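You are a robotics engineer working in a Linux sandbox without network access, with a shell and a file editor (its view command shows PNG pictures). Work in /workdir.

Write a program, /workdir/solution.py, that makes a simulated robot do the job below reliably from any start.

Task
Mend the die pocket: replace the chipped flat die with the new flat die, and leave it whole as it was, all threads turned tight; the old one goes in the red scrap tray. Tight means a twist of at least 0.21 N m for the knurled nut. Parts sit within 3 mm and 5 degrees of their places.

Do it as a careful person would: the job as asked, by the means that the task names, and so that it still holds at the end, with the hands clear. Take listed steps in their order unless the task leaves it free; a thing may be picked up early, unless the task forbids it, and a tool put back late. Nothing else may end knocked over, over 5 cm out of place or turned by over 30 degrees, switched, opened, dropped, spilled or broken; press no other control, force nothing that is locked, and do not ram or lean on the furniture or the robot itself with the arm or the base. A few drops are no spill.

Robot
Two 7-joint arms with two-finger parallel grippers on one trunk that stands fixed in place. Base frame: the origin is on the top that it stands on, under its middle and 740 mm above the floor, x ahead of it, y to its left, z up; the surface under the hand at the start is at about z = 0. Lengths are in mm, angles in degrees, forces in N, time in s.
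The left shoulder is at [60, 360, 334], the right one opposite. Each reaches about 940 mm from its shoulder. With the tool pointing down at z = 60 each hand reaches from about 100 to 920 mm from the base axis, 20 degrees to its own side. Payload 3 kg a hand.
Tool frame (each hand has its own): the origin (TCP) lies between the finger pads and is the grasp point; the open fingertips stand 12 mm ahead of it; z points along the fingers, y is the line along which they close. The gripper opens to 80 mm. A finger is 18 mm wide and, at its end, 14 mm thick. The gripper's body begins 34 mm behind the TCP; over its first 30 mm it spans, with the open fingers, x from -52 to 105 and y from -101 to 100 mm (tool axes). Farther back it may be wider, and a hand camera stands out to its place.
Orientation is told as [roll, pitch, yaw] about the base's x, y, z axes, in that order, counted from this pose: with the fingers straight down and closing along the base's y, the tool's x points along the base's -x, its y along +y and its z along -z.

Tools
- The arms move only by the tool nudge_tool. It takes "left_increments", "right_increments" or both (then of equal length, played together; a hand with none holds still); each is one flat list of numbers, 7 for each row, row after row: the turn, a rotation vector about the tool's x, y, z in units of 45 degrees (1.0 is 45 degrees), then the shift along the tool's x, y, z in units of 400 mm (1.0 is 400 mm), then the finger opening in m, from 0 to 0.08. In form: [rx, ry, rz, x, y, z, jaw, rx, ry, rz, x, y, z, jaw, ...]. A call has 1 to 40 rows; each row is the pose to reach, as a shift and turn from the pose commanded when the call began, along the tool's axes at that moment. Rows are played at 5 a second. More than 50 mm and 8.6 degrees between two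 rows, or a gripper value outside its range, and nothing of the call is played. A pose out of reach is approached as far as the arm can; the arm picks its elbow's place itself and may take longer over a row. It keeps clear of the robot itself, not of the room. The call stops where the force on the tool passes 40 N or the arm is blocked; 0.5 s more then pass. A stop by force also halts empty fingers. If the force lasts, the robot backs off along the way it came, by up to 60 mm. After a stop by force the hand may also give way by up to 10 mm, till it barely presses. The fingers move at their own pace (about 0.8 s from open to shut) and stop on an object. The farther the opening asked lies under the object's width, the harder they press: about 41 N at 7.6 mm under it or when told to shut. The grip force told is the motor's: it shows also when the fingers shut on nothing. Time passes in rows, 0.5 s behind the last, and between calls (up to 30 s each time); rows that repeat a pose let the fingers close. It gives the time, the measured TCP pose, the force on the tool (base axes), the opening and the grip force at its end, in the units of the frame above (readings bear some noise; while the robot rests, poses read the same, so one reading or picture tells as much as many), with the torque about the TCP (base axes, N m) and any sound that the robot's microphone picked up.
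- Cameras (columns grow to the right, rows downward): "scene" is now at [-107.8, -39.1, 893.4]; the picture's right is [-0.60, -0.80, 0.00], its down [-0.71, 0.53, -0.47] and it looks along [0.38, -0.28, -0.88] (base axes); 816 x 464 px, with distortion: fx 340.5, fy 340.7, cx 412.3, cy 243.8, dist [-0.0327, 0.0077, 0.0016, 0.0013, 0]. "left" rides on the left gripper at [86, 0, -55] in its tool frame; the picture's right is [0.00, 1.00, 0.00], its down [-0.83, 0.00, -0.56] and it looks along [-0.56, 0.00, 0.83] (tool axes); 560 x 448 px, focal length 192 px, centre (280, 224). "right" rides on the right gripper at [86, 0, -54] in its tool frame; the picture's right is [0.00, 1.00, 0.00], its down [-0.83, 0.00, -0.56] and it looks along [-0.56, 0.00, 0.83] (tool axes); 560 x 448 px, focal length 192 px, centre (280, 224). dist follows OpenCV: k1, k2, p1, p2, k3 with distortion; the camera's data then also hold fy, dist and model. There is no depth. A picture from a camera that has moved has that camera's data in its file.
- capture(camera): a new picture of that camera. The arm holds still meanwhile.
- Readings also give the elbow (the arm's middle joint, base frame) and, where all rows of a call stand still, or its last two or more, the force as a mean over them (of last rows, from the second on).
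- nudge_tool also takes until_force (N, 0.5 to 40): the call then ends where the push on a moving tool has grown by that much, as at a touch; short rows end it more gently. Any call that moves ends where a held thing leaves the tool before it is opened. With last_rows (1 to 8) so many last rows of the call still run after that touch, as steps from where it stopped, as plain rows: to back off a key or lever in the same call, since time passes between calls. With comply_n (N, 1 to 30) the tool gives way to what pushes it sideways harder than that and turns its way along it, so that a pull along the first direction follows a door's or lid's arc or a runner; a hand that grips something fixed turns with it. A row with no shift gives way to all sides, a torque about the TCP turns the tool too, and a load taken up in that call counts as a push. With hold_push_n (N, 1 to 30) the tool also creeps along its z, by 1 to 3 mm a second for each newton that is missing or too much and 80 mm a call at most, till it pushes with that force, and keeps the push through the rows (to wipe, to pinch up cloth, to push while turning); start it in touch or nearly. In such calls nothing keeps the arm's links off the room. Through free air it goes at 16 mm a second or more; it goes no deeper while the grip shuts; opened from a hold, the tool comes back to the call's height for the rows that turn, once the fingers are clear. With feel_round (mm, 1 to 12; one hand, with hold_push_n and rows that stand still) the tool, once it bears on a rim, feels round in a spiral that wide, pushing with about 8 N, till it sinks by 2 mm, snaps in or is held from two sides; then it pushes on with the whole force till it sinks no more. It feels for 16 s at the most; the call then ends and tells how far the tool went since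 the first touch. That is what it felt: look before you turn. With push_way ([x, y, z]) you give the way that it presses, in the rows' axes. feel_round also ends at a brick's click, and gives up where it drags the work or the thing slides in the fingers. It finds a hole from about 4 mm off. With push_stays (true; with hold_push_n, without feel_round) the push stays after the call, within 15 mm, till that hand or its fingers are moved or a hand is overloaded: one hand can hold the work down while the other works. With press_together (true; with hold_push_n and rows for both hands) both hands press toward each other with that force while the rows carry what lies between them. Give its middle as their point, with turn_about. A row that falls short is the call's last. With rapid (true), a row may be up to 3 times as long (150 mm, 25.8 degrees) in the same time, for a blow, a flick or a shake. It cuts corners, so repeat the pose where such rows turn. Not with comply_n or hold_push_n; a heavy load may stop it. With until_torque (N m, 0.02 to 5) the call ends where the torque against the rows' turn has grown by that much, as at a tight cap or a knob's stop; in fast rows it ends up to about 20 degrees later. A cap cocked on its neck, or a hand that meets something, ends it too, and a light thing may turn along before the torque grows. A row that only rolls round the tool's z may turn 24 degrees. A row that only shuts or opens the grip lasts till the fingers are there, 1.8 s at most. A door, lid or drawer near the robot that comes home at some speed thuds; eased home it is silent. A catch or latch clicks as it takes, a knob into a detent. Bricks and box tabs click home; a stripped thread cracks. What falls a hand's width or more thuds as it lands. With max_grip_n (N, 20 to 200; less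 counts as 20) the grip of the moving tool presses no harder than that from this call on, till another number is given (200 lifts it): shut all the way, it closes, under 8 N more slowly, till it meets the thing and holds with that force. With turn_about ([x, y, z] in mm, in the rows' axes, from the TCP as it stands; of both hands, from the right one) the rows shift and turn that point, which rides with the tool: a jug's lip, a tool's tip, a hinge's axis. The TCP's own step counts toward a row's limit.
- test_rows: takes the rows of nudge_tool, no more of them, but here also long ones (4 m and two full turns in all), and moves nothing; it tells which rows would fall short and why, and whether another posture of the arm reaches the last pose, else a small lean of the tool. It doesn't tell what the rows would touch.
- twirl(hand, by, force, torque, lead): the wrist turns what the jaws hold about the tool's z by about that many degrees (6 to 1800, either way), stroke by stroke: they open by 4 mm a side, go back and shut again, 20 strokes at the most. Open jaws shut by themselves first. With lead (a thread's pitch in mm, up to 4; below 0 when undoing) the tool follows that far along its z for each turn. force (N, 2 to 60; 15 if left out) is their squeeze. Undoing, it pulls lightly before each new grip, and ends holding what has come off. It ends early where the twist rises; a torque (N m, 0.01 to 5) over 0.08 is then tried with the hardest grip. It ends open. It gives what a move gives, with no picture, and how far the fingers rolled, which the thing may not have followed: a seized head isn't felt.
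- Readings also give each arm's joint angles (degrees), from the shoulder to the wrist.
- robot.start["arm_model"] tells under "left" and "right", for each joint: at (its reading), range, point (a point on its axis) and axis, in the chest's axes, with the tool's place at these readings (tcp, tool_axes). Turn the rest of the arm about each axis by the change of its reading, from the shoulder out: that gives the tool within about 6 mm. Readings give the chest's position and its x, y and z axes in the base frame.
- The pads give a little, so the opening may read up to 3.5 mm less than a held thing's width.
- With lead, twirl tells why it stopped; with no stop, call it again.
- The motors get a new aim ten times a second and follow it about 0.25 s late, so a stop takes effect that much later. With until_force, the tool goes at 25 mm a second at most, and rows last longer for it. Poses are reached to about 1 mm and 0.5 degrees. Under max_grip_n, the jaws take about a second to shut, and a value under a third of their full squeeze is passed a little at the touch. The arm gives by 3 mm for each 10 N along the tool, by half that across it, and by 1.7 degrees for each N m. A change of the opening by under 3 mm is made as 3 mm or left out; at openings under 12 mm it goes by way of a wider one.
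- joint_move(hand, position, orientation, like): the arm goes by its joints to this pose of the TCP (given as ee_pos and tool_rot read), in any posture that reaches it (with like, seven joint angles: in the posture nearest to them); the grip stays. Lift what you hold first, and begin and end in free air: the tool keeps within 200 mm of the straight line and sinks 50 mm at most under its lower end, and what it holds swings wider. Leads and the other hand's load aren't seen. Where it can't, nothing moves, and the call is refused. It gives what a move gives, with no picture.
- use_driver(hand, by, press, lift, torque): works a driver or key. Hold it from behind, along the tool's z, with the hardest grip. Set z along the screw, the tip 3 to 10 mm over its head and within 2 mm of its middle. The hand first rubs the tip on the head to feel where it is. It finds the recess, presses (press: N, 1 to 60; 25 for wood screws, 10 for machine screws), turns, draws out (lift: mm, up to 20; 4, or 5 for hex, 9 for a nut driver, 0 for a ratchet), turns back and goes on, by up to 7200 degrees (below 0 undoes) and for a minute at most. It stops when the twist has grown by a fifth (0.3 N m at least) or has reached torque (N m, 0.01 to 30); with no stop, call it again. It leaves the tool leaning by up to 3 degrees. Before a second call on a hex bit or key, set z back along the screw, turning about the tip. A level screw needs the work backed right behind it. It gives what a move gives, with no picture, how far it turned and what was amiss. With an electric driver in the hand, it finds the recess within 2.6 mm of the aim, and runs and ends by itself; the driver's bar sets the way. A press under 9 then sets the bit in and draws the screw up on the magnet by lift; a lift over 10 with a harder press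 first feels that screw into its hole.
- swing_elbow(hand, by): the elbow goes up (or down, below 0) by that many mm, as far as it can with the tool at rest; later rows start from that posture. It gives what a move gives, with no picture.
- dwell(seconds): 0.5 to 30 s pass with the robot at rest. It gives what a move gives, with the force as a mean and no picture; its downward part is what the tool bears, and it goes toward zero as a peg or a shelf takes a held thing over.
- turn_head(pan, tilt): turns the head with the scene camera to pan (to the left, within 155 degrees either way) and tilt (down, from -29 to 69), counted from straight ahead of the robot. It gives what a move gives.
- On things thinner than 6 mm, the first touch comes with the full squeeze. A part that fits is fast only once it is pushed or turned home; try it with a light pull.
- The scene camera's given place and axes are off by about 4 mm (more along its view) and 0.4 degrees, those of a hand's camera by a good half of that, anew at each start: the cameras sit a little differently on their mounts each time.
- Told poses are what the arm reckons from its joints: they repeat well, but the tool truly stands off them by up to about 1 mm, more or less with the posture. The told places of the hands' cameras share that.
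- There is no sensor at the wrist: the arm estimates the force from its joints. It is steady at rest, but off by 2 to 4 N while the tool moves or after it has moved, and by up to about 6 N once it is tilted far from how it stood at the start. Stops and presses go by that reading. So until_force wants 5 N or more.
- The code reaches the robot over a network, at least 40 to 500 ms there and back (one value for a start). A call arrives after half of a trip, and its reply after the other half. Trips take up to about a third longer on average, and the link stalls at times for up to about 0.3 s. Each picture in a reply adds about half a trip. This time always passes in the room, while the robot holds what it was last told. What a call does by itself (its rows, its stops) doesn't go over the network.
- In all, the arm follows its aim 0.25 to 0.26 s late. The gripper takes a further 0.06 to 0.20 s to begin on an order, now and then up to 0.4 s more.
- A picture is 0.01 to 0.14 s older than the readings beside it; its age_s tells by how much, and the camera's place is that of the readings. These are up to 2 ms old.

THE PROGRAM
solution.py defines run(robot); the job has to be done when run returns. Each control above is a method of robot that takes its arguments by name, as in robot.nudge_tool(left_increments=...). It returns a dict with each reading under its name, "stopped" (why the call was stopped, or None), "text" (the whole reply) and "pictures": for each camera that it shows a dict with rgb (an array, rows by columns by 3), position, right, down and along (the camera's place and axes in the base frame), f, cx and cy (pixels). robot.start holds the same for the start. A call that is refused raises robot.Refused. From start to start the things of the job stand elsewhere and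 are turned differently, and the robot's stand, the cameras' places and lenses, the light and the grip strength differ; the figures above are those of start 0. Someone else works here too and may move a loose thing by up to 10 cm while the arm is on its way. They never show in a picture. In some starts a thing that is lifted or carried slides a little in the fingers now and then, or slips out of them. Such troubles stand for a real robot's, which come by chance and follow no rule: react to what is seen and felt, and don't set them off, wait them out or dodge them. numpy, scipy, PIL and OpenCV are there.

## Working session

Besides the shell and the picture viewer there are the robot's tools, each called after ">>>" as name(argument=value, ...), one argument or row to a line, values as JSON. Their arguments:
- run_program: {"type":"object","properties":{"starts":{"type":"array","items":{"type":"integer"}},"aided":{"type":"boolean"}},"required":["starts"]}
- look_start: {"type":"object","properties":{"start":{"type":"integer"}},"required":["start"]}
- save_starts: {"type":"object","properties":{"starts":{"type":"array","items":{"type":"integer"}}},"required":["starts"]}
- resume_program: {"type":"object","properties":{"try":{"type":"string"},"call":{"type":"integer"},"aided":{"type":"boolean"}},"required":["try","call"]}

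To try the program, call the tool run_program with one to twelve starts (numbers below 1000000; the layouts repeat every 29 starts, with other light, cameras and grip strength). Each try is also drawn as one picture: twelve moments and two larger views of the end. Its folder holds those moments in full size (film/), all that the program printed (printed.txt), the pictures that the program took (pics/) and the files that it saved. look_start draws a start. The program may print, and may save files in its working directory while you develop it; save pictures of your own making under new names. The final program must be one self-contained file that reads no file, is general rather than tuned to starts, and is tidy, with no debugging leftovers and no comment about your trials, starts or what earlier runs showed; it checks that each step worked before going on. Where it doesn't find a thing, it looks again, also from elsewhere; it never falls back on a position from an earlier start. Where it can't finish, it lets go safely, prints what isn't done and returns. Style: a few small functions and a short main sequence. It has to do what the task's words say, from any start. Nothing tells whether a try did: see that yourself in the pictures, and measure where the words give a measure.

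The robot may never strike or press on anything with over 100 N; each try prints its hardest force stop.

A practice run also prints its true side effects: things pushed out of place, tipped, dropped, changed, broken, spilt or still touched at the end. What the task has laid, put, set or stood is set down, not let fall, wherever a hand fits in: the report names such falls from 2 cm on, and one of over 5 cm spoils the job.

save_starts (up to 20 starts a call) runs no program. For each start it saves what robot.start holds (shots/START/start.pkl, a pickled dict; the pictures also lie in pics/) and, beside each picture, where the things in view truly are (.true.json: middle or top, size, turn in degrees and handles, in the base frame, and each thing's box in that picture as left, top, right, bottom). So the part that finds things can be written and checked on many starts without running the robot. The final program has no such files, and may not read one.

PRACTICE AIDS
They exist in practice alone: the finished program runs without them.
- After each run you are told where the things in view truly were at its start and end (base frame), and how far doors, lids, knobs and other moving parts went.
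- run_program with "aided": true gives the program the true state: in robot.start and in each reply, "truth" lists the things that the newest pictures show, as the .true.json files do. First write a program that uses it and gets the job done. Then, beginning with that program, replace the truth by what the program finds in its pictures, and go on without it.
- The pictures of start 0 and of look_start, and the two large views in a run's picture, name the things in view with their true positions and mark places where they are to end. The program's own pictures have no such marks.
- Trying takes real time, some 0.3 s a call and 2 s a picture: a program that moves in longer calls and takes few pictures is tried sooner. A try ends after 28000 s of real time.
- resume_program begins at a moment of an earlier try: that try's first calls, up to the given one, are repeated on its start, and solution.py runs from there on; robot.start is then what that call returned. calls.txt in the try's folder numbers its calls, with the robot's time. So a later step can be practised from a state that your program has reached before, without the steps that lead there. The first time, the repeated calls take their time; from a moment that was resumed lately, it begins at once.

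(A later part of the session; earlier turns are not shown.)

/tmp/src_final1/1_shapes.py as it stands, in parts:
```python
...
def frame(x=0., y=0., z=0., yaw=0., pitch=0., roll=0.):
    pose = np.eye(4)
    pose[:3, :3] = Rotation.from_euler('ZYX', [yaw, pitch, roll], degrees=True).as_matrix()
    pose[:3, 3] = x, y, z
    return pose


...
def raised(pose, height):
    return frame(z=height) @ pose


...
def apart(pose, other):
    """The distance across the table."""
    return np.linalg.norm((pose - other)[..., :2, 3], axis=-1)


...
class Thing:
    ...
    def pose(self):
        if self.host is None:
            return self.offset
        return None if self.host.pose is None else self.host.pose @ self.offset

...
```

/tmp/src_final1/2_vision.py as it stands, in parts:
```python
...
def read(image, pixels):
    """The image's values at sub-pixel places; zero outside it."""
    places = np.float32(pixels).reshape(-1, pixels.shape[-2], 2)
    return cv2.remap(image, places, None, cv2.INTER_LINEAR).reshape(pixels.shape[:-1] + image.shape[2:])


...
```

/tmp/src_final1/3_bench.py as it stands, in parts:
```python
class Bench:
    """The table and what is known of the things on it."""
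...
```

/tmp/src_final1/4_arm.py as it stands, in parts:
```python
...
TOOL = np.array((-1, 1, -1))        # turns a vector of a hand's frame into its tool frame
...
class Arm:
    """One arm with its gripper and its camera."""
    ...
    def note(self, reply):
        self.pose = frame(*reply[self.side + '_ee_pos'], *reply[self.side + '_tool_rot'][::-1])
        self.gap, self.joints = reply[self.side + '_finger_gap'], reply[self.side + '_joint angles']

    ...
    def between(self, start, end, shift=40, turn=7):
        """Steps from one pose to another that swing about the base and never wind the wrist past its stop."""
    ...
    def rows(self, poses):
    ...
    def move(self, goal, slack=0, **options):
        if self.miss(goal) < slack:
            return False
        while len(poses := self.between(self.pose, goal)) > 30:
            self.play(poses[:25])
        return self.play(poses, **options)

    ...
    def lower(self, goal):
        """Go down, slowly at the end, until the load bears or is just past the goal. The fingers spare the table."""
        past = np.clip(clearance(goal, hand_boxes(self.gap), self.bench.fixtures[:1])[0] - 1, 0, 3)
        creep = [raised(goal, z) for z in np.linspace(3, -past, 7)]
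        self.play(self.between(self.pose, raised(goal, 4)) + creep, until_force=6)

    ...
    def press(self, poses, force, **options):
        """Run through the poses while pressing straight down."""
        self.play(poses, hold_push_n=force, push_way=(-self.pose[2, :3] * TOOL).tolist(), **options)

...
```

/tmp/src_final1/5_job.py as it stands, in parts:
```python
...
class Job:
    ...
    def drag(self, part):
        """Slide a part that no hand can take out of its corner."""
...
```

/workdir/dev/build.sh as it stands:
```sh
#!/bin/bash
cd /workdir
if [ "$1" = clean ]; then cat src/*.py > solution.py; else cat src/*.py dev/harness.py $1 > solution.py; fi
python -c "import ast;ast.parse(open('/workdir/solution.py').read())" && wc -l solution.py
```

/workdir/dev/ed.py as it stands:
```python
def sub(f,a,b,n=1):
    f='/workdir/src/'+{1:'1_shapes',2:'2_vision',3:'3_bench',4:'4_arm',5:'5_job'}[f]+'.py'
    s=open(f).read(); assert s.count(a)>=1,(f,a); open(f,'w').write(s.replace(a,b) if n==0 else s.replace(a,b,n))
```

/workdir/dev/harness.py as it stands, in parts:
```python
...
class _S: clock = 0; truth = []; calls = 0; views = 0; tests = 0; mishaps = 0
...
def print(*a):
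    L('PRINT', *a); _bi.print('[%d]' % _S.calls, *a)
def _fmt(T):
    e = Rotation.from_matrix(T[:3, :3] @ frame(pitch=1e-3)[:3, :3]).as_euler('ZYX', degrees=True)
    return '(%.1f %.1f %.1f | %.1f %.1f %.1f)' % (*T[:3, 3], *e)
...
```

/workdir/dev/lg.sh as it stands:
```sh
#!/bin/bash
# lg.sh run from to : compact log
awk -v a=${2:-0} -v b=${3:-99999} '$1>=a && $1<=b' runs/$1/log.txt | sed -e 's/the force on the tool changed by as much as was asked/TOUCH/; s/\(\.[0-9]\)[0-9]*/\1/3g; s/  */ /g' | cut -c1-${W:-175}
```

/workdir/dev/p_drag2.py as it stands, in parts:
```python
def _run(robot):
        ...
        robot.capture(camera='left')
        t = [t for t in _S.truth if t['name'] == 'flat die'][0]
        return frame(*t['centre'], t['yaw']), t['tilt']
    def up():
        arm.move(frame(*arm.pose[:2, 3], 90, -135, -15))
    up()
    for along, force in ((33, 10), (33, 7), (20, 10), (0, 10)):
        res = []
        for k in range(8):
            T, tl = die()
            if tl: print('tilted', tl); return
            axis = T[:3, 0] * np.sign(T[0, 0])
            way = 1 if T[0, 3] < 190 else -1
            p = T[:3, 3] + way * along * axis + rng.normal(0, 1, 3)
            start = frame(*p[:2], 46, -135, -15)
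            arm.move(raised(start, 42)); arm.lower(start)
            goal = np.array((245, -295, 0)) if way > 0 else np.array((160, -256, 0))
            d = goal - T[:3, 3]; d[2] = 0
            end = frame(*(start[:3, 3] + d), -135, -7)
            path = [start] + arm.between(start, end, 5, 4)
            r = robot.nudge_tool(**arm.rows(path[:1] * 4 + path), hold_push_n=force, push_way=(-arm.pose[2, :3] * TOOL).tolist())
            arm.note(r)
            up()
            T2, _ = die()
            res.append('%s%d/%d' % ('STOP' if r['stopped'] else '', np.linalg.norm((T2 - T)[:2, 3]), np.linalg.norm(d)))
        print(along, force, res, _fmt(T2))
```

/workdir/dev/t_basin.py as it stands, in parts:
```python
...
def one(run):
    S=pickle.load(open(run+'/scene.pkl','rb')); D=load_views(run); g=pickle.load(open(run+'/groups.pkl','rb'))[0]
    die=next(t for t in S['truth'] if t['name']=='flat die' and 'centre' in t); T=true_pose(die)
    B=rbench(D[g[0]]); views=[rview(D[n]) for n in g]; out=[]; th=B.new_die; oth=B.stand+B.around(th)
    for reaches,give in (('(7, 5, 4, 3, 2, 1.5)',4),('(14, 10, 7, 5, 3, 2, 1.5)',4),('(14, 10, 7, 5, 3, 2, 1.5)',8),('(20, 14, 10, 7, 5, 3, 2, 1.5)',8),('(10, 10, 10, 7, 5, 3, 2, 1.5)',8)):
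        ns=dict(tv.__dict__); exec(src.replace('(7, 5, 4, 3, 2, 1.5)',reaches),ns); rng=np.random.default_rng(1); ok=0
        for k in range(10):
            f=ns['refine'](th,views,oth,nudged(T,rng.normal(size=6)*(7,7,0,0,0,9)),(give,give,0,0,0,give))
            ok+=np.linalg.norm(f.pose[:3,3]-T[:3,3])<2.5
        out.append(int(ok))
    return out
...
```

>>> resume_program(
  try="048_start7017",
  call=479,
  aided=true,
)

```text
start 7017: the program ran to its end; ended at 593 s after 53 calls; force stops 1, the hardest at 40 N; side effects: none; picture: runs/052_start7017/film.png
truly, at the start (base frame, mm): die pocket middle [181.0, -90.0, 37.0], turned -121.0 degrees; flat die middle [65.0, -240.0, 17.0], turned -20.0 degrees; die clamp middle [212.0, -70.0, 56.0], turned -121.0 degrees; die clamp middle [178.0, -127.0, 56.0], turned -121.0 degrees; knurled nut middle [211.0, -70.0, 70.0], turned -121.0 degrees; knurled nut middle [178.0, -127.0, 70.0], turned -121.0 degrees; chipped flat die middle [175.0, -87.0, 33.0], turned -121.0 degrees; red scrap tray top [300.0, 130.0, 4.0], turned -90.0 degrees; leaflet middle [543.0, -13.0, 133.0], turned -95.0 degrees; leaflet middle [841.0, -120.0, 133.0], turned 90.0 degrees; job card middle [820.0, -560.0, 0.0], turned 77.0 degrees; job card middle [560.0, 320.0, 0.0], turned -103.0 degrees; scrap tray middle [300.0, 130.0, 15.0], turned -90.0 degrees
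truly, at the end (base frame, mm): die pocket middle [181.0, -90.0, 37.0], turned -120.0 degrees; flat die middle [191.0, -271.0, 17.0], turned -24.0 degrees; die clamp middle [399.0, 360.0, 6.0], turned -90.0 degrees; chipped flat die middle [301.0, 130.0, 21.0], turned -89.0 degrees; red scrap tray top [300.0, 130.0, 4.0], turned -90.0 degrees; scrap tray middle [300.0, 130.0, 15.0], turned -90.0 degrees; leaflet middle [543.0, -13.0, 133.0], turned -95.0 degrees
[49] 33 10 ['80/94', '36/79', '8/43', '0/35', '0/35', '0/35', '0/35', '1/35'] (191.0 -271.0 17.0 | -24.0 0.0 0.0)
Traceback (most recent call last):
  File "solution.py", line 1406, in run
    try: _run(_Robot(robot))
         ~~~~^^^^^^^^^^^^^^^
  File "solution.py", line 1429, in _run
    arm.move(raised(start, 42)); arm.lower(start)
                                 ~~~~~~~~~^^^^^^^
  File "solution.py", line 693, in lower
    self.play(self.between(self.pose, raised(goal, 4)) + creep, until_force=6)
    ~~~~~~~~~^^^^^^^^^^^^^^^^^^^^^^^^^^^^^^^^^^^^^^^^^^^^^^^^^^^^^^^^^^^^^^^^^
  File "solution.py", line 661, in play
    raise self.snag(stop or 'the hand does not get there')
<run_path>.Mishap: the hand does not get there

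calls 53 views 0 tests 0 clock 593 wall 33 cpu 1
```

```bash
cd /workdir && W=200 dev/lg.sh 052_start7017 0 60 | sed -e "s/'push_way[^}]*//" | cut -c1-190 | head -42
```

```text
 1 519 move l 2 [193.4, -274.0, 89.3] [0.3, -14.8, -134.9] F [1.4, -0.9, -1.1] Mz 0.0 gap 0.0 0.0 J 57 36 20 111 3 27 -64 
 3 520 move l 1 [189.3, -270.0, 88.4] [0.0, -15.2, -135.3] F [0.5, 1.5, 0.1] Mz 0.0 gap 0.0 0.1 J 56 36 21 112 3 27 -65 
 4 523 move l 8 {'until_force': 6} [189.8, -269.5, 47.4] [-0.1, -15.2, -134.8] F [-1.7, -0.6, 0.0] Mz 0.0 gap 0.0 0.0 J 57 41 20 111 2 23 -65 stopped in row 8 (left hand): TOUCH; the command
 5 529 move l 25 {'hold_push_n': 10, } [274.7, -308.4, 46.4] [0.0, -7.0, -135.0] F [-5.2, 1.6, 11.1] Mz -0.0 gap 0.2 1.0 J 61 49 12 91 -5 3
 6 530 move l 2 [275.6, -307.8, 85.0] [-0.1, -14.6, -135.0] F [-0.9, 0.7, -1.7] Mz -0.0 gap 0.0 0.1 J 54 45 19 96 1 36 -69 
 9 532 move l 3 [203.0, -270.4, 88.0] [0.2, -15.3, -134.9] F [1.7, 1.4, -0.6] Mz -0.1 gap 0.0 0.1 J 54 36 22 111 2 27 -65 
 10 535 move l 8 {'until_force': 6} [202.3, -271.4, 47.4] [-0.4, -14.8, -134.9] F [-2.1, 3.1, 0.7] Mz 0.0 gap 0.0 0.0 J 56 42 20 109 0 25 -65 stopped in row 7 (left hand): TOUCH; the command
 11 540 move l 22 {'hold_push_n': 10, } [166.7, -259.2, 46.9] [0.4, -11.3, -135.3] F [1.4, -1.7, 11.9] Mz 0.0 gap 0.0 0.0 J 33 52 46 110 -48
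 12 541 move l 2 [165.6, -257.5, 84.6] [0.0, -14.8, -135.2] F [-0.1, 0.8, -0.6] Mz -0.0 gap 0.0 0.0 J 27 50 52 113 -46 33 -31 
 15 542 move l 1 [168.9, -260.1, 87.5] [-0.1, -14.9, -134.6] F [1.1, -0.1, -1.1] Mz -0.2 gap 0.0 0.0 J 27 50 52 112 -46 34 -31 
 16 546 move l 8 {'until_force': 6} [169.7, -259.2, 47.4] [0.0, -14.9, -135.2] F [-1.0, 1.1, 1.3] Mz 0.0 gap 0.0 0.1 J 30 54 48 111 -48 31 -31 stopped in row 7 (left hand): TOUCH; the comman
 17 548 move l 14 {'hold_push_n': 10, } [159.1, -255.4, 47.2] [-0.1, -13.2, -135.0] F [-0.3, -2.8, 6.8] Mz 0.0 gap 0.0 0.1 J 28 56 51 111 
 18 549 move l 2 [158.8, -254.4, 87.2] [-0.1, -15.0, -134.9] F [1.1, 0.8, 0.4] Mz 0.0 gap 0.0 0.0 J 24 53 55 114 -51 35 -27 
 21 551 move l 1 [162.0, -259.2, 87.1] [-0.2, -15.0, -134.9] F [-0.3, 1.7, -1.9] Mz 0.1 gap 0.0 0.0 J 22 58 59 112 -57 39 -25 
 22 554 move l 8 {'until_force': 6} [162.1, -258.7, 47.5] [0.2, -14.7, -135.0] F [0.1, 0.1, 0.1] Mz 0.0 gap 0.0 0.3 J 24 61 55 110 -61 37 -23 stopped in row 8 (left hand): TOUCH; the command
 23 557 move l 13 {'hold_push_n': 10, } [161.0, -257.7, 47.8] [0.2, -14.8, -135.3] F [0.5, 3.3, 10.2] Mz -0.0 gap 0.2 1.4 J 12 87 75 108 -8
 24 558 move l 2 [159.3, -257.3, 85.1] [0.0, -14.7, -135.1] F [0.3, -0.5, -2.6] Mz -0.0 gap 0.0 0.1 J 12 82 77 110 -82 61 -16 
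 27 559 move l 1 [161.2, -259.1, 87.3] [-0.5, -15.1, -134.6] F [0.9, 1.6, -0.1] Mz -0.0 gap 0.0 0.1 J 12 82 77 110 -82 61 -17 
 28 563 move l 8 {'until_force': 6} [161.7, -258.6, 47.7] [0.2, -15.0, -135.2] F [0.6, 1.8, 0.1] Mz -0.0 gap 0.0 0.1 J 14 81 71 108 -83 55 -17 stopped in row 8 (left hand): TOUCH; the comman
 29 565 move l 13 {'hold_push_n': 10, } [160.9, -258.6, 47.6] [0.1, -14.7, -135.1] F [2.1, -0.4, 6.1] Mz 0.0 gap 0.0 0.1 J 12 86 75 108 -8
 30 566 move l 2 [159.9, -257.9, 85.9] [0.1, -14.7, -134.7] F [-0.4, -1.1, 0.7] Mz -0.1 gap 0.0 0.2 J 12 81 76 110 -82 60 -16 
 33 567 move l 1 [161.7, -259.0, 87.6] [0.1, -15.4, -135.2] F [0.5, 1.4, -0.4] Mz 0.0 gap 0.0 0.0 J 11 82 77 110 -82 60 -17 
 34 571 move l 8 {'until_force': 6} [162.7, -258.3, 47.7] [-0.3, -15.0, -135.1] F [-1.7, -0.7, 0.2] Mz -0.0 gap 0.0 0.2 J 13 84 73 108 -84 57 -17 stopped in row 7 (left hand): TOUCH; the com
 35 573 move l 13 {'hold_push_n': 10, } [162.5, -258.5, 47.6] [0.3, -14.8, -134.9] F [2.1, 0.2, 10.1] Mz 0.0 gap 0.0 0.0 J 13 83 72 108 -85 
 36 574 move l 2 [160.6, -257.4, 84.8] [-0.1, -14.4, -134.8] F [2.5, 0.6, 1.1] Mz -0.0 gap 0.0 0.1 J 12 81 76 110 -82 60 -16 
 39 575 move l 1 [160.6, -259.2, 88.6] [-0.1, -15.1, -135.3] F [-1.7, 1.3, 0.3] Mz -0.1 gap 0.0 0.1 J 12 81 76 110 -81 60 -17 
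 40 578 move l 8 {'until_force': 6} [161.4, -259.7, 47.9] [-0.1, -15.0, -134.8] F [-1.5, 0.2, 1.5] Mz 0.0 gap 0.0 0.1 J 14 82 72 108 -84 56 -17 stopped in row 7 (left hand): TOUCH; the comma
 41 580 move l 13 {'hold_push_n': 10, } [161.4, -259.6, 47.8] [0.1, -15.1, -134.8] F [0.3, -1.4, 9.4] Mz 0.0 gap 0.0 0.1 J 14 82 72 108 -84 5
 42 582 move l 2 [160.3, -257.6, 86.0] [-0.1, -15.0, -135.3] F [-1.3, -0.6, -0.1] Mz -0.1 gap 0.0 0.0 J 12 79 75 110 -80 58 -17 
 45 583 move l 1 [161.8, -257.6, 87.3] [0.2, -14.7, -135.0] F [-2.1, 1.2, -1.1] Mz -0.1 gap 0.0 0.0 J 12 79 75 110 -80 58 -17 
 46 586 move l 8 {'until_force': 6} [161.6, -257.5, 47.7] [-0.2, -15.0, -134.9] F [-0.7, 1.3, -0.5] Mz -0.0 gap 0.0 0.1 J 14 82 72 108 -83 56 -17 stopped in row 7 (left hand): TOUCH; the com
 47 588 move l 13 {'hold_push_n': 10, } [160.4, -257.0, 47.6] [0.4, -14.8, -135.0] F [2.7, 0.6, 8.9] Mz -0.0 gap 0.0 0.0 J 14 81 71 109 -83
 48 589 move l 2 [159.3, -256.1, 85.2] [-0.3, -14.8, -134.8] F [0.4, -0.6, 0.1] Mz -0.1 gap 0.0 0.1 J 12 78 74 110 -79 57 -17 
 49 589 PRINT 33 10 ['80/94', '36/79', '8/43', '0/35', '0/35', '0/35', '0/35', '1/35'] (191.0 -271.0 17.0 | -24.0 0.0 0.0)
 51 590 move l 1 [158.7, -257.1, 86.0] [-0.4, -14.8, -134.8] F [-0.6, -0.8, -2.0] Mz -0.1 gap 0.0 0.0 J 12 79 75 110 -80 58 -17 left hand out of reach, approached as far as the arm can: row 
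 52 591 move l 8 {'until_force': 6} [159.0, -257.2, 79.4] [-0.4, -14.8, -134.8] F [1.0, 0.0, -0.9] Mz -0.0 gap 0.0 0.1 J 13 79 74 110 -80 58 -17 left hand out of reach, approached as far as 
 53 593 Traceback (most recent call last):
```

```bash
cd /workdir && python3 - <<'E'
s=open('dev/p_drag2.py').read()
s=s.replace("way = 1 if T[0, 3] < 190 else -1","way = 1 if T[0, 3] < 285 else -1")
s=s.replace("np.array((245, -295, 0)) if way > 0 else np.array((160, -256, 0))","np.array((330, -335, 0)) if way > 0 else np.array((240, -295, 0))")
s=s.replace("for k in range(8)","for k in range(10)")
open('dev/p_drag2.py','w').write(s)
E
dev/build.sh dev/p_drag2.py
```

```text
1439 solution.py
```

>>> resume_program(
  try="048_start7017",
  call=479,
  aided=true,
)

```text
start 7017: the program ran to its end; ended at 524 s after 5 calls; force stops 1, the hardest at 40 N; side effects: none; picture: runs/053_start7017/film.png
truly, at the start (base frame, mm): die pocket middle [181.0, -90.0, 37.0], turned -121.0 degrees; flat die middle [65.0, -240.0, 17.0], turned -20.0 degrees; die clamp middle [212.0, -70.0, 56.0], turned -121.0 degrees; die clamp middle [178.0, -127.0, 56.0], turned -121.0 degrees; knurled nut middle [211.0, -70.0, 70.0], turned -121.0 degrees; knurled nut middle [178.0, -127.0, 70.0], turned -121.0 degrees; chipped flat die middle [175.0, -87.0, 33.0], turned -121.0 degrees; red scrap tray top [300.0, 130.0, 4.0], turned -90.0 degrees; leaflet middle [543.0, -13.0, 133.0], turned -95.0 degrees; leaflet middle [841.0, -120.0, 133.0], turned 90.0 degrees; job card middle [820.0, -560.0, 0.0], turned 77.0 degrees; job card middle [560.0, 320.0, 0.0], turned -103.0 degrees; scrap tray middle [300.0, 130.0, 15.0], turned -90.0 degrees
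truly, at the end (base frame, mm): die pocket middle [181.0, -90.0, 37.0], turned -120.0 degrees; flat die middle [159.0, -257.0, 17.0], turned -24.0 degrees; die clamp middle [339.0, -29.0, 6.0], turned -150.0 degrees; knurled nut middle [311.0, -241.0, 8.0], turned -164.0 degrees; chipped flat die middle [301.0, 130.0, 21.0], turned -89.0 degrees; red scrap tray top [300.0, 130.0, 4.0], turned -90.0 degrees; scrap tray middle [300.0, 130.0, 15.0], turned -90.0 degrees; leaflet middle [543.0, -13.0, 133.0], turned -95.0 degrees
Traceback (most recent call last):
  File "solution.py", line 1406, in run
    try: _run(_Robot(robot))
         ~~~~^^^^^^^^^^^^^^^
  File "solution.py", line 1434, in _run
    r = robot.nudge_tool(**arm.rows(path[:1] * 4 + path), hold_push_n=force, push_way=(-arm.pose[2, :3] * TOOL).tolist())
  File "solution.py", line 1360, in call
    try: r = getattr(s._r, name)(**kw)
             ~~~~~~~~~~~~~~~~~~~^^^^^^
Refused: increments must be a list of 7 to 280 entries

calls 5 views 0 tests 0 clock 523 wall 4 cpu 1
```

```bash
cd /workdir && sed -i 's/path = \[start\] + arm.between(start, end, 5, 4)/path = ([start] + arm.between(start, end, 5, 4))[:34]/' dev/p_drag2.py && dev/build.sh dev/p_drag2.py
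```

```text
1439 solution.py
```

>>> resume_program(
  try="048_start7017",
  call=479,
  aided=true,
)

```text
start 7017: the program ran to its end; ended at 852 s after 192 calls; force stops 12, the hardest at 40 N; side effects: none; picture: runs/054_start7017/film.png
truly, at the start (base frame, mm): die pocket middle [181.0, -90.0, 37.0], turned -121.0 degrees; flat die middle [65.0, -240.0, 17.0], turned -20.0 degrees; die clamp middle [212.0, -70.0, 56.0], turned -121.0 degrees; die clamp middle [178.0, -127.0, 56.0], turned -121.0 degrees; knurled nut middle [211.0, -70.0, 70.0], turned -121.0 degrees; knurled nut middle [178.0, -127.0, 70.0], turned -121.0 degrees; chipped flat die middle [175.0, -87.0, 33.0], turned -121.0 degrees; red scrap tray top [300.0, 130.0, 4.0], turned -90.0 degrees; leaflet middle [543.0, -13.0, 133.0], turned -95.0 degrees; leaflet middle [841.0, -120.0, 133.0], turned 90.0 degrees; job card middle [820.0, -560.0, 0.0], turned 77.0 degrees; job card middle [560.0, 320.0, 0.0], turned -103.0 degrees; scrap tray middle [300.0, 130.0, 15.0], turned -90.0 degrees
truly, at the end (base frame, mm): die pocket middle [181.0, -90.0, 37.0], turned -120.0 degrees; flat die middle [260.0, -306.0, 17.0], turned -25.0 degrees; die clamp middle [339.0, -29.0, 6.0], turned -150.0 degrees; die clamp middle [399.0, 360.0, 6.0], turned -90.0 degrees; knurled nut middle [311.0, -241.0, 8.0], turned -164.0 degrees; knurled nut middle [311.0, -152.0, 8.0], turned -77.0 degrees; chipped flat die middle [301.0, 130.0, 21.0], turned -89.0 degrees; red scrap tray top [300.0, 130.0, 4.0], turned -90.0 degrees; leaflet middle [543.0, -13.0, 133.0], turned -95.0 degrees; scrap tray middle [300.0, 130.0, 15.0], turned -90.0 degrees
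[61] 33 10 ['139/187', '48/49', 'STOP3/97', 'STOP7/93', 'STOP23/86', 'STOP7/63', 'STOP1/55', 'STOP1/54', '37/53', '64/83'] (258.0 -300.0 17.0 | -24.0 0.0 0.0)
[121] 33 7 ['68/80', '65/87', 'STOP4/76', '59/72', '80/85', '78/93', '78/83', '79/93', '64/84', '65/77'] (320.0 -326.0 17.0 | -22.0 0.0 0.0)
[181] 20 10 ['75/85', 'STOP5/88', '57/82', '66/72', 'STOP34/92', '31/57', '66/72', 'STOP37/92', 'STOP9/55', '47/53'] (245.0 -297.0 17.0 | -25.0 0.0 0.0)
Traceback (most recent call last):
  File "solution.py", line 1406, in run
    try: _run(_Robot(robot))
         ~~~~^^^^^^^^^^^^^^^
  File "solution.py", line 1436, in _run
    up()
    ~~^^
  File "solution.py", line 1418, in up
    arm.move(frame(*arm.pose[:2, 3], 90, -135, -15))
    ~~~~~~~~^^^^^^^^^^^^^^^^^^^^^^^^^^^^^^^^^^^^^^^^
  File "solution.py", line 678, in move
    return self.play(poses, **options)
           ~~~~~~~~~^^^^^^^^^^^^^^^^^^
  File "solution.py", line 661, in play
    raise self.snag(stop or 'the hand does not get there')
<run_path>.Mishap: the hand does not get there

calls 192 views 0 tests 0 clock 852 wall 132 cpu 2
```

```bash
cd /workdir && cat > dev/p_drag2.py <<'E'
def _run(robot):
    bench = Bench(); bench.things = []; arm = Arm(robot, 'left', bench); arm.jaw = 0
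    rng = np.random.default_rng(1)
    def die():
        robot.capture(camera='left')
        t = [t for t in _S.truth if t['name'] == 'flat die'][0]
        return frame(*t['centre'], t['yaw']), t['tilt']
    def up():
        with suppress(Mishap): arm.move(frame(*arm.pose[:2, 3], 90, -135, -15))
    up()
    for along, force, step, dz in ((0, 10, 5, 0), (0, 7, 5, 0), (33, 5, 5, 0), (33, 6, 5, 1.5), (33, 10, 2.5, 0), (33, 7, 2.5, 0)):
        res = []
        for k in range(10):
          try:
            T, tl = die()
            if tl: print('tilted', tl); return
            axis = T[:3, 0] * np.sign(T[0, 0])
            way = 1 if T[0, 3] < 305 else -1
            p = T[:3, 3] + way * along * axis + rng.normal(0, 1, 3)
            start = frame(*p[:2], 46 + dz, -135, -15)
            arm.move(raised(start, 42)); arm.lower(start)
            goal = np.array((345, -345, 0)) if way > 0 else np.array((265, -305, 0))
            d = goal - T[:3, 3]; d[2] = 0
            end = frame(*(start[:3, 3] + d), -135, -7)
            path = ([start] + arm.between(start, end, step, 4))[:35]
            r = robot.nudge_tool(**arm.rows(path[:1] * 4 + path), hold_push_n=force, push_way=(-arm.pose[2, :3] * TOOL).tolist())
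            arm.note(r)
            up()
            T2, _ = die()
            res.append('%s%d/%d' % ('STOP' if r['stopped'] else '', np.linalg.norm((T2 - T)[:2, 3]), apart(path[-1], start)))
          except Mishap as e: res.append('M'); up()
        print(along, force, step, dz, ' '.join(res), _fmt(T2))
E
dev/build.sh dev/p_drag2.py
```

```text
1441 solution.py
```

>>> resume_program(
  try="048_start7017",
  call=479,
  aided=true,
)

```text
start 7017: the program ran to its end; ended at 1217 s after 361 calls; force stops 15, the hardest at 40 N; side effects: none; picture: runs/055_start7017/film.png
truly, at the start (base frame, mm): die pocket middle [181.0, -90.0, 37.0], turned -121.0 degrees; flat die middle [65.0, -240.0, 17.0], turned -20.0 degrees; die clamp middle [212.0, -70.0, 56.0], turned -121.0 degrees; die clamp middle [178.0, -127.0, 56.0], turned -121.0 degrees; knurled nut middle [211.0, -70.0, 70.0], turned -121.0 degrees; knurled nut middle [178.0, -127.0, 70.0], turned -121.0 degrees; chipped flat die middle [175.0, -87.0, 33.0], turned -121.0 degrees; red scrap tray top [300.0, 130.0, 4.0], turned -90.0 degrees; leaflet middle [543.0, -13.0, 133.0], turned -95.0 degrees; leaflet middle [841.0, -120.0, 133.0], turned 90.0 degrees; job card middle [820.0, -560.0, 0.0], turned 77.0 degrees; job card middle [560.0, 320.0, 0.0], turned -103.0 degrees; scrap tray middle [300.0, 130.0, 15.0], turned -90.0 degrees
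truly, at the end (base frame, mm): die pocket middle [181.0, -90.0, 37.0], turned -120.0 degrees; flat die middle [281.0, -312.0, 17.0], turned -22.0 degrees; die clamp middle [339.0, -29.0, 6.0], turned -150.0 degrees; die clamp middle [399.0, 360.0, 6.0], turned -90.0 degrees; knurled nut middle [311.0, -241.0, 8.0], turned -164.0 degrees; knurled nut middle [311.0, -152.0, 8.0], turned -77.0 degrees; chipped flat die middle [301.0, 130.0, 21.0], turned -89.0 degrees; red scrap tray top [300.0, 130.0, 4.0], turned -90.0 degrees; leaflet middle [543.0, -13.0, 133.0], turned -95.0 degrees; scrap tray middle [300.0, 130.0, 15.0], turned -90.0 degrees
[61] 0 10 5 0 STOP20/157 STOP10/157 STOP0/161 STOP11/161 STOP7/159 STOP39/158 STOP2/118 STOP23/115 STOP26/92 STOP21/66 (304.0 -327.0 17.0 | -25.0 0.0 0.0)
[121] 0 7 5 0 STOP2/44 18/47 STOP24/61 34/52 STOP9/71 39/61 25/67 20/47 41/62 STOP1/68 (284.0 -317.0 17.0 | -21.0 0.0 0.0)
[181] 33 5 5 0 49/67 52/72 54/69 53/73 54/69 55/74 56/71 54/74 55/69 55/75 (283.0 -313.0 17.0 | -26.0 0.0 0.0)
[241] 33 6 5 1.5 55/69 57/75 56/71 56/75 56/70 70/75 71/84 57/76 56/70 68/75 (272.0 -306.0 17.0 | -24.0 0.0 0.0)
[301] 33 10 2.5 0 70/82 58/76 55/71 71/73 67/81 55/70 62/75 63/76 65/76 60/78 (281.0 -314.0 17.0 | -22.0 0.0 0.0)
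[361] 33 7 2.5 0 56/71 57/75 55/71 54/72 56/71 55/75 55/69 72/75 65/81 51/68 (281.0 -312.0 17.0 | -22.0 0.0 0.0)
calls 361 views 0 tests 0 clock 1216 wall 280 cpu 3
```

```bash
cd /workdir && sed -i 's/for along, force, step, dz in (.*):$/for along, force, step, dz in ((0, 7, 2.5, 0), (0, 5, 2.5, 0), (0, 6, 2, 0), (0, 5, 5, 0), (-33, 6, 2.5, 0), (0, 6, 3, 0)):/' dev/p_drag2.py && grep -n "for along" dev/p_drag2.py && dev/build.sh dev/p_drag2.py
```

```text
11:    for along, force, step, dz in ((0, 7, 2.5, 0), (0, 5, 2.5, 0), (0, 6, 2, 0), (0, 5, 5, 0), (-33, 6, 2.5, 0), (0, 6, 3, 0)):
1441 solution.py
```

>>> resume_program(
  try="055_start7017",
  call=840,
  aided=true,
)

```text
start 7017: the program ran to its end; ended at 1921 s after 361 calls; force stops 23, the hardest at 40 N; side effects: none; picture: runs/056_start7017/film.png
truly, at the start (base frame, mm): die pocket middle [181.0, -90.0, 37.0], turned -121.0 degrees; flat die middle [65.0, -240.0, 17.0], turned -20.0 degrees; die clamp middle [212.0, -70.0, 56.0], turned -121.0 degrees; die clamp middle [178.0, -127.0, 56.0], turned -121.0 degrees; knurled nut middle [211.0, -70.0, 70.0], turned -121.0 degrees; knurled nut middle [178.0, -127.0, 70.0], turned -121.0 degrees; chipped flat die middle [175.0, -87.0, 33.0], turned -121.0 degrees; red scrap tray top [300.0, 130.0, 4.0], turned -90.0 degrees; leaflet middle [543.0, -13.0, 133.0], turned -95.0 degrees; leaflet middle [841.0, -120.0, 133.0], turned 90.0 degrees; job card middle [820.0, -560.0, 0.0], turned 77.0 degrees; job card middle [560.0, 320.0, 0.0], turned -103.0 degrees; scrap tray middle [300.0, 130.0, 15.0], turned -90.0 degrees
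truly, at the end (base frame, mm): die pocket middle [181.0, -90.0, 37.0], turned -120.0 degrees; flat die middle [303.0, -325.0, 17.0], turned -13.0 degrees; die clamp middle [339.0, -29.0, 6.0], turned -150.0 degrees; die clamp middle [399.0, 360.0, 6.0], turned -90.0 degrees; knurled nut middle [311.0, -241.0, 8.0], turned -164.0 degrees; knurled nut middle [311.0, -152.0, 8.0], turned -77.0 degrees; chipped flat die middle [301.0, 130.0, 21.0], turned -89.0 degrees; red scrap tray top [300.0, 130.0, 4.0], turned -90.0 degrees; leaflet middle [543.0, -13.0, 133.0], turned -95.0 degrees
[61] 0 7 2.5 0 25/72 9/47 48/51 34/81 STOP2/51 STOP3/49 34/43 32/80 13/48 51/54 (268.0 -306.0 17.0 | -23.0 0.0 -0.0)
[121] 0 5 2.5 0 37/81 8/48 17/49 21/56 29/54 17/64 7/46 9/50 8/48 10/48 (298.0 -324.0 17.0 | -22.0 0.0 0.0)
[181] 0 6 2 0 9/51 12/47 18/54 14/54 STOP3/50 7/46 13/50 7/53 8/45 18/52 (295.0 -322.0 17.0 | -20.0 0.0 0.0)
[241] 0 5 5 0 STOP1/55 STOP10/53 20/46 STOP14/63 18/49 29/58 20/60 19/49 28/59 20/58 (299.0 -323.0 17.0 | -18.0 0.0 0.0)
[301] -33 6 2.5 0 9/50 29/48 STOP1/71 18/69 13/51 20/52 21/57 20/52 STOP1/57 13/56 (306.0 -326.0 17.0 | -13.0 0.0 0.0)
[361] 0 6 3 0 23/46 18/67 10/48 27/51 24/65 25/48 19/66 10/47 25/52 15/62 (303.0 -325.0 17.0 | -13.0 0.0 0.0)
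calls 361 views 0 tests 0 clock 1921 wall 466 cpu 3
```

```bash
cd /workdir && python3 - <<'E'
import sys
sys.path.insert(0,'dev')
from ed import sub
sub(5,"arm.press(drag[:1] * 4 + drag, 10)","arm.press(drag[:1] * 4 + drag, 6)")
E
dev/build.sh; python3 -c "print([(s,s%29) for s in (347,376,405,434,463,492)])"
```

```text
1409 solution.py
[(347, 28), (376, 28), (405, 28), (434, 28), (463, 28), (492, 28)]
```

>>> run_program(
  starts=[7017,289,347,376,405,434],
  aided=true,
)

```text
start 7017: the program ran to its end; ended at 2181 s after 1642 calls; force stops 0; side effects: none; picture: runs/057_start7017/film.png
truly, at the start (base frame, mm): die pocket middle [181.0, -90.0, 37.0], turned -121.0 degrees; flat die middle [65.0, -240.0, 17.0], turned -20.0 degrees; die clamp middle [212.0, -70.0, 56.0], turned -121.0 degrees; die clamp middle [178.0, -127.0, 56.0], turned -121.0 degrees; knurled nut middle [211.0, -70.0, 70.0], turned -121.0 degrees; knurled nut middle [178.0, -127.0, 70.0], turned -121.0 degrees; chipped flat die middle [175.0, -87.0, 33.0], turned -121.0 degrees; red scrap tray top [300.0, 130.0, 4.0], turned -90.0 degrees; leaflet middle [543.0, -13.0, 133.0], turned -95.0 degrees; leaflet middle [841.0, -120.0, 133.0], turned 90.0 degrees; job card middle [820.0, -560.0, 0.0], turned 77.0 degrees; job card middle [560.0, 320.0, 0.0], turned -103.0 degrees; scrap tray middle [300.0, 130.0, 15.0], turned -90.0 degrees
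truly, at the end (base frame, mm): die pocket middle [180.0, -88.0, 37.0], turned -120.0 degrees; flat die middle [174.0, -85.0, 33.0], turned -121.0 degrees; die clamp middle [211.0, -68.0, 56.0], turned -120.0 degrees; die clamp middle [178.0, -125.0, 56.0], turned -119.0 degrees; knurled nut middle [210.0, -67.0, 70.0], turned 150.0 degrees; knurled nut middle [177.0, -124.0, 70.0], turned -115.0 degrees; chipped flat die middle [300.0, 113.0, 21.0], turned -88.0 degrees; red scrap tray top [300.0, 130.0, 4.0], turned -90.0 degrees
[566] Trying again: the hand does not get there.
[834] Trying again: stopped in row 5 (left hand): the arm was blocked (arm near the robot's body); the commanded pose is now the measured one.
[1375] Trying again: the clamp does not go down into its place.
[1397] Trying again: the clamp is not between the fingers.
[1636] The die pocket is mended.
calls 1642 views 210 tests 831 clock 2181 wall 1401 cpu 409

start 289: the program ran to its end; ended at 3194 s after 3091 calls; force stops 0; side effects: none; picture: runs/057_start289/film.png
truly, at the start (base frame, mm): die pocket middle [181.0, -90.0, 37.0], turned -121.0 degrees; flat die middle [65.0, -240.0, 17.0], turned -20.0 degrees; die clamp middle [212.0, -70.0, 56.0], turned -121.0 degrees; die clamp middle [178.0, -127.0, 56.0], turned -121.0 degrees; knurled nut middle [211.0, -70.0, 70.0], turned -121.0 degrees; knurled nut middle [178.0, -127.0, 70.0], turned -121.0 degrees; chipped flat die middle [175.0, -87.0, 33.0], turned -121.0 degrees; red scrap tray top [300.0, 130.0, 4.0], turned -90.0 degrees; leaflet middle [543.0, -13.0, 133.0], turned -95.0 degrees; leaflet middle [841.0, -120.0, 133.0], turned 90.0 degrees; job card middle [820.0, -560.0, 0.0], turned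 77.0 degrees; scrap tray middle [300.0, 130.0, 15.0], turned -90.0 degrees; job card middle [560.0, 320.0, 0.0], turned -103.0 degrees
truly, at the end (base frame, mm): die pocket middle [182.0, -87.0, 37.0], turned -121.0 degrees; flat die middle [176.0, -84.0, 33.0], turned -121.0 degrees; die clamp middle [214.0, -68.0, 56.0], turned -121.0 degrees; die clamp middle [180.0, -124.0, 56.0], turned -121.0 degrees; knurled nut middle [213.0, -67.0, 70.0], turned 145.0 degrees; knurled nut middle [179.0, -124.0, 70.0], turned -129.0 degrees; chipped flat die middle [302.0, 130.0, 21.0], turned -90.0 degrees; red scrap tray top [300.0, 130.0, 4.0], turned -90.0 degrees
[365] Trying again: the hand does not get there.
[519] Trying again: the hand does not get there.
[678] Trying again: the hand does not get there.
[832] Trying again: the hand does not get there.
[992] Trying again: the hand does not get there.
[1153] Trying again: the hand does not get there.
[1307] Trying again: the hand does not get there.
[1468] Trying again: the hand does not get there.
[1631] Trying again: the hand does not get there.
[1649] Trying again: the hand does not get there.
[1804] Trying again: stopped in row 3 (left hand): the arm was blocked (arm near the robot's body); the commanded pose is now the measured one.
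[1962] Trying again: stopped in row 5 (left hand): the arm was blocked (arm near the robot's body); the commanded pose is now the measured one.
[2116] Trying again: stopped in row 5 (left hand): the arm was blocked (arm near the robot's body); the commanded pose is now the measured one.
[2271] Trying again: stopped in row 3 (left hand): the arm was blocked (forearm on the robot's body); the commanded pose is now the measured one.
[2425] Trying again: stopped in row 5 (left hand): the arm was blocked (arm near the robot's body); the commanded pose is now the measured one.
[2579] Trying again: stopped in row 5 (left hand): the arm was blocked (arm near the robot's body); the commanded pose is now the measured one.
[3085] The die pocket is mended.
calls 3091 views 159 tests 2370 clock 3194 wall 2045 cpu 322

start 347: the program ran to its end; ended at 1033 s after 888 calls; force stops 0; side effects: none; picture: runs/057_start347/film.png
truly, at the start (base frame, mm): die pocket middle [181.0, -90.0, 37.0], turned -121.0 degrees; flat die middle [65.0, -240.0, 17.0], turned -20.0 degrees; die clamp middle [212.0, -70.0, 56.0], turned -121.0 degrees; die clamp middle [178.0, -127.0, 56.0], turned -121.0 degrees; knurled nut middle [211.0, -70.0, 70.0], turned -121.0 degrees; knurled nut middle [178.0, -127.0, 70.0], turned -121.0 degrees; chipped flat die middle [175.0, -87.0, 33.0], turned -121.0 degrees; red scrap tray top [300.0, 130.0, 4.0], turned -90.0 degrees; leaflet middle [543.0, -13.0, 133.0], turned -95.0 degrees; leaflet middle [841.0, -120.0, 133.0], turned 90.0 degrees; job card middle [820.0, -560.0, 0.0], turned 77.0 degrees; scrap tray middle [300.0, 130.0, 15.0], turned -90.0 degrees; job card middle [560.0, 320.0, 0.0], turned -103.0 degrees
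truly, at the end (base frame, mm): die pocket middle [181.0, -89.0, 37.0], turned -122.0 degrees; flat die middle [175.0, -86.0, 33.0], turned -122.0 degrees; die clamp middle [213.0, -69.0, 56.0], turned -121.0 degrees; die clamp middle [178.0, -126.0, 56.0], turned -121.0 degrees; knurled nut middle [212.0, -69.0, 70.0], turned 145.0 degrees; knurled nut middle [178.0, -125.0, 70.0], turned -129.0 degrees; chipped flat die middle [301.0, 129.0, 21.0], turned -90.0 degrees; red scrap tray top [300.0, 130.0, 4.0], turned -90.0 degrees
[378] Trying again: the hand does not get there.
[882] The die pocket is mended.
calls 888 views 83 tests 450 clock 1033 wall 632 cpu 50

start 376: the program ran to its end; ended at 1248 s after 1041 calls; force stops 0; side effects: none; picture: runs/057_start376/film.png
truly, at the start (base frame, mm): die pocket middle [181.0, -90.0, 37.0], turned -121.0 degrees; flat die middle [65.0, -240.0, 17.0], turned -20.0 degrees; die clamp middle [212.0, -70.0, 56.0], turned -121.0 degrees; die clamp middle [178.0, -127.0, 56.0], turned -121.0 degrees; knurled nut middle [211.0, -70.0, 70.0], turned -121.0 degrees; knurled nut middle [178.0, -127.0, 70.0], turned -121.0 degrees; chipped flat die middle [175.0, -87.0, 33.0], turned -121.0 degrees; red scrap tray top [300.0, 130.0, 4.0], turned -90.0 degrees; leaflet middle [543.0, -13.0, 133.0], turned -95.0 degrees; leaflet middle [841.0, -120.0, 133.0], turned 90.0 degrees; job card middle [820.0, -560.0, 0.0], turned 77.0 degrees; scrap tray middle [300.0, 130.0, 15.0], turned -90.0 degrees; job card middle [560.0, 320.0, 0.0], turned -103.0 degrees
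truly, at the end (base frame, mm): die pocket middle [182.0, -88.0, 37.0], turned -122.0 degrees; flat die middle [176.0, -84.0, 33.0], turned -122.0 degrees; die clamp middle [213.0, -69.0, 56.0], turned -122.0 degrees; die clamp middle [179.0, -125.0, 56.0], turned -123.0 degrees; knurled nut middle [213.0, -69.0, 70.0], turned 144.0 degrees; knurled nut middle [177.0, -124.0, 70.0], turned -128.0 degrees; chipped flat die middle [301.0, 130.0, 21.0], turned -90.0 degrees; red scrap tray top [300.0, 130.0, 4.0], turned -90.0 degrees
[379] Trying again: stopped in row 3 (left hand): the arm was blocked (arm near the robot's body); the commanded pose is now the measured one.
[712] Trying again: the hand does not get there.
[746] Trying again: the hand does not get there.
[767] Trying again: the clamp slipped out of the fingers.
[924] Trying again: the nut slipped out of the fingers.
[1035] The die pocket is mended.
calls 1041 views 107 tests 528 clock 1248 wall 755 cpu 82

start 405: the program ran to its end; ended at 1114 s after 741 calls; force stops 0; side effects: none; picture: runs/057_start405/film.png
truly, at the start (base frame, mm): die pocket middle [181.0, -90.0, 37.0], turned -121.0 degrees; flat die middle [65.0, -240.0, 17.0], turned -20.0 degrees; die clamp middle [212.0, -70.0, 56.0], turned -121.0 degrees; die clamp middle [178.0, -127.0, 56.0], turned -121.0 degrees; knurled nut middle [211.0, -70.0, 70.0], turned -121.0 degrees; knurled nut middle [178.0, -127.0, 70.0], turned -121.0 degrees; chipped flat die middle [175.0, -87.0, 33.0], turned -121.0 degrees; red scrap tray top [300.0, 130.0, 4.0], turned -90.0 degrees; leaflet middle [543.0, -13.0, 133.0], turned -95.0 degrees; leaflet middle [841.0, -120.0, 133.0], turned 90.0 degrees; job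 card middle [820.0, -560.0, 0.0], turned 77.0 degrees; job card middle [560.0, 320.0, 0.0], turned -103.0 degrees; scrap tray middle [300.0, 130.0, 15.0], turned -90.0 degrees
truly, at the end (base frame, mm): die pocket middle [186.0, -82.0, 37.0], turned -119.0 degrees; flat die middle [180.0, -79.0, 33.0], turned -120.0 degrees; die clamp middle [217.0, -61.0, 56.0], turned -120.0 degrees; die clamp middle [185.0, -119.0, 56.0], turned -120.0 degrees; knurled nut middle [216.0, -61.0, 70.0], turned 149.0 degrees; knurled nut middle [184.0, -119.0, 70.0], turned -125.0 degrees; chipped flat die middle [302.0, 111.0, 21.0], turned -90.0 degrees; red scrap tray top [300.0, 130.0, 4.0], turned -90.0 degrees
[735] The die pocket is mended.
calls 741 views 84 tests 308 clock 1114 wall 654 cpu 59

start 434: the program ran to its end; ended at 1055 s after 954 calls; force stops 1, the hardest at 40 N; side effects: none; picture: runs/057_start434/film.png
truly, at the start (base frame, mm): die pocket middle [181.0, -90.0, 37.0], turned -121.0 degrees; flat die middle [65.0, -240.0, 17.0], turned -20.0 degrees; die clamp middle [212.0, -70.0, 56.0], turned -121.0 degrees; die clamp middle [178.0, -127.0, 56.0], turned -121.0 degrees; knurled nut middle [211.0, -70.0, 70.0], turned -121.0 degrees; knurled nut middle [178.0, -127.0, 70.0], turned -121.0 degrees; chipped flat die middle [175.0, -87.0, 33.0], turned -121.0 degrees; red scrap tray top [300.0, 130.0, 4.0], turned -90.0 degrees; leaflet middle [543.0, -13.0, 133.0], turned -95.0 degrees; job card middle [560.0, 320.0, 0.0], turned -103.0 degrees; leaflet middle [841.0, -120.0, 133.0], turned 90.0 degrees; job card middle [820.0, -560.0, 0.0], turned 77.0 degrees; scrap tray middle [300.0, 130.0, 15.0], turned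 -90.0 degrees
truly, at the end (base frame, mm): die pocket middle [182.0, -89.0, 37.0], turned -122.0 degrees; flat die middle [176.0, -86.0, 33.0], turned -122.0 degrees; die clamp middle [213.0, -69.0, 56.0], turned -121.0 degrees; die clamp middle [179.0, -126.0, 56.0], turned -121.0 degrees; knurled nut middle [212.0, -69.0, 70.0], turned 148.0 degrees; knurled nut middle [178.0, -125.0, 70.0], turned 146.0 degrees; chipped flat die middle [302.0, 112.0, 21.0], turned -90.0 degrees; red scrap tray top [300.0, 130.0, 4.0], turned -90.0 degrees
[377] Trying again: stopped in row 3 (left hand): the arm was blocked (arm near the robot's body); the commanded pose is now the measured one.
[657] Trying again: stopped in row 17 (left hand): the force on the tool passed its limit at 40 N (the readings are from after the stop); the commanded pose is now the measured one.
[947] The die pocket is mended.
calls 954 views 95 tests 480 clock 1055 wall 664 cpu 55
```

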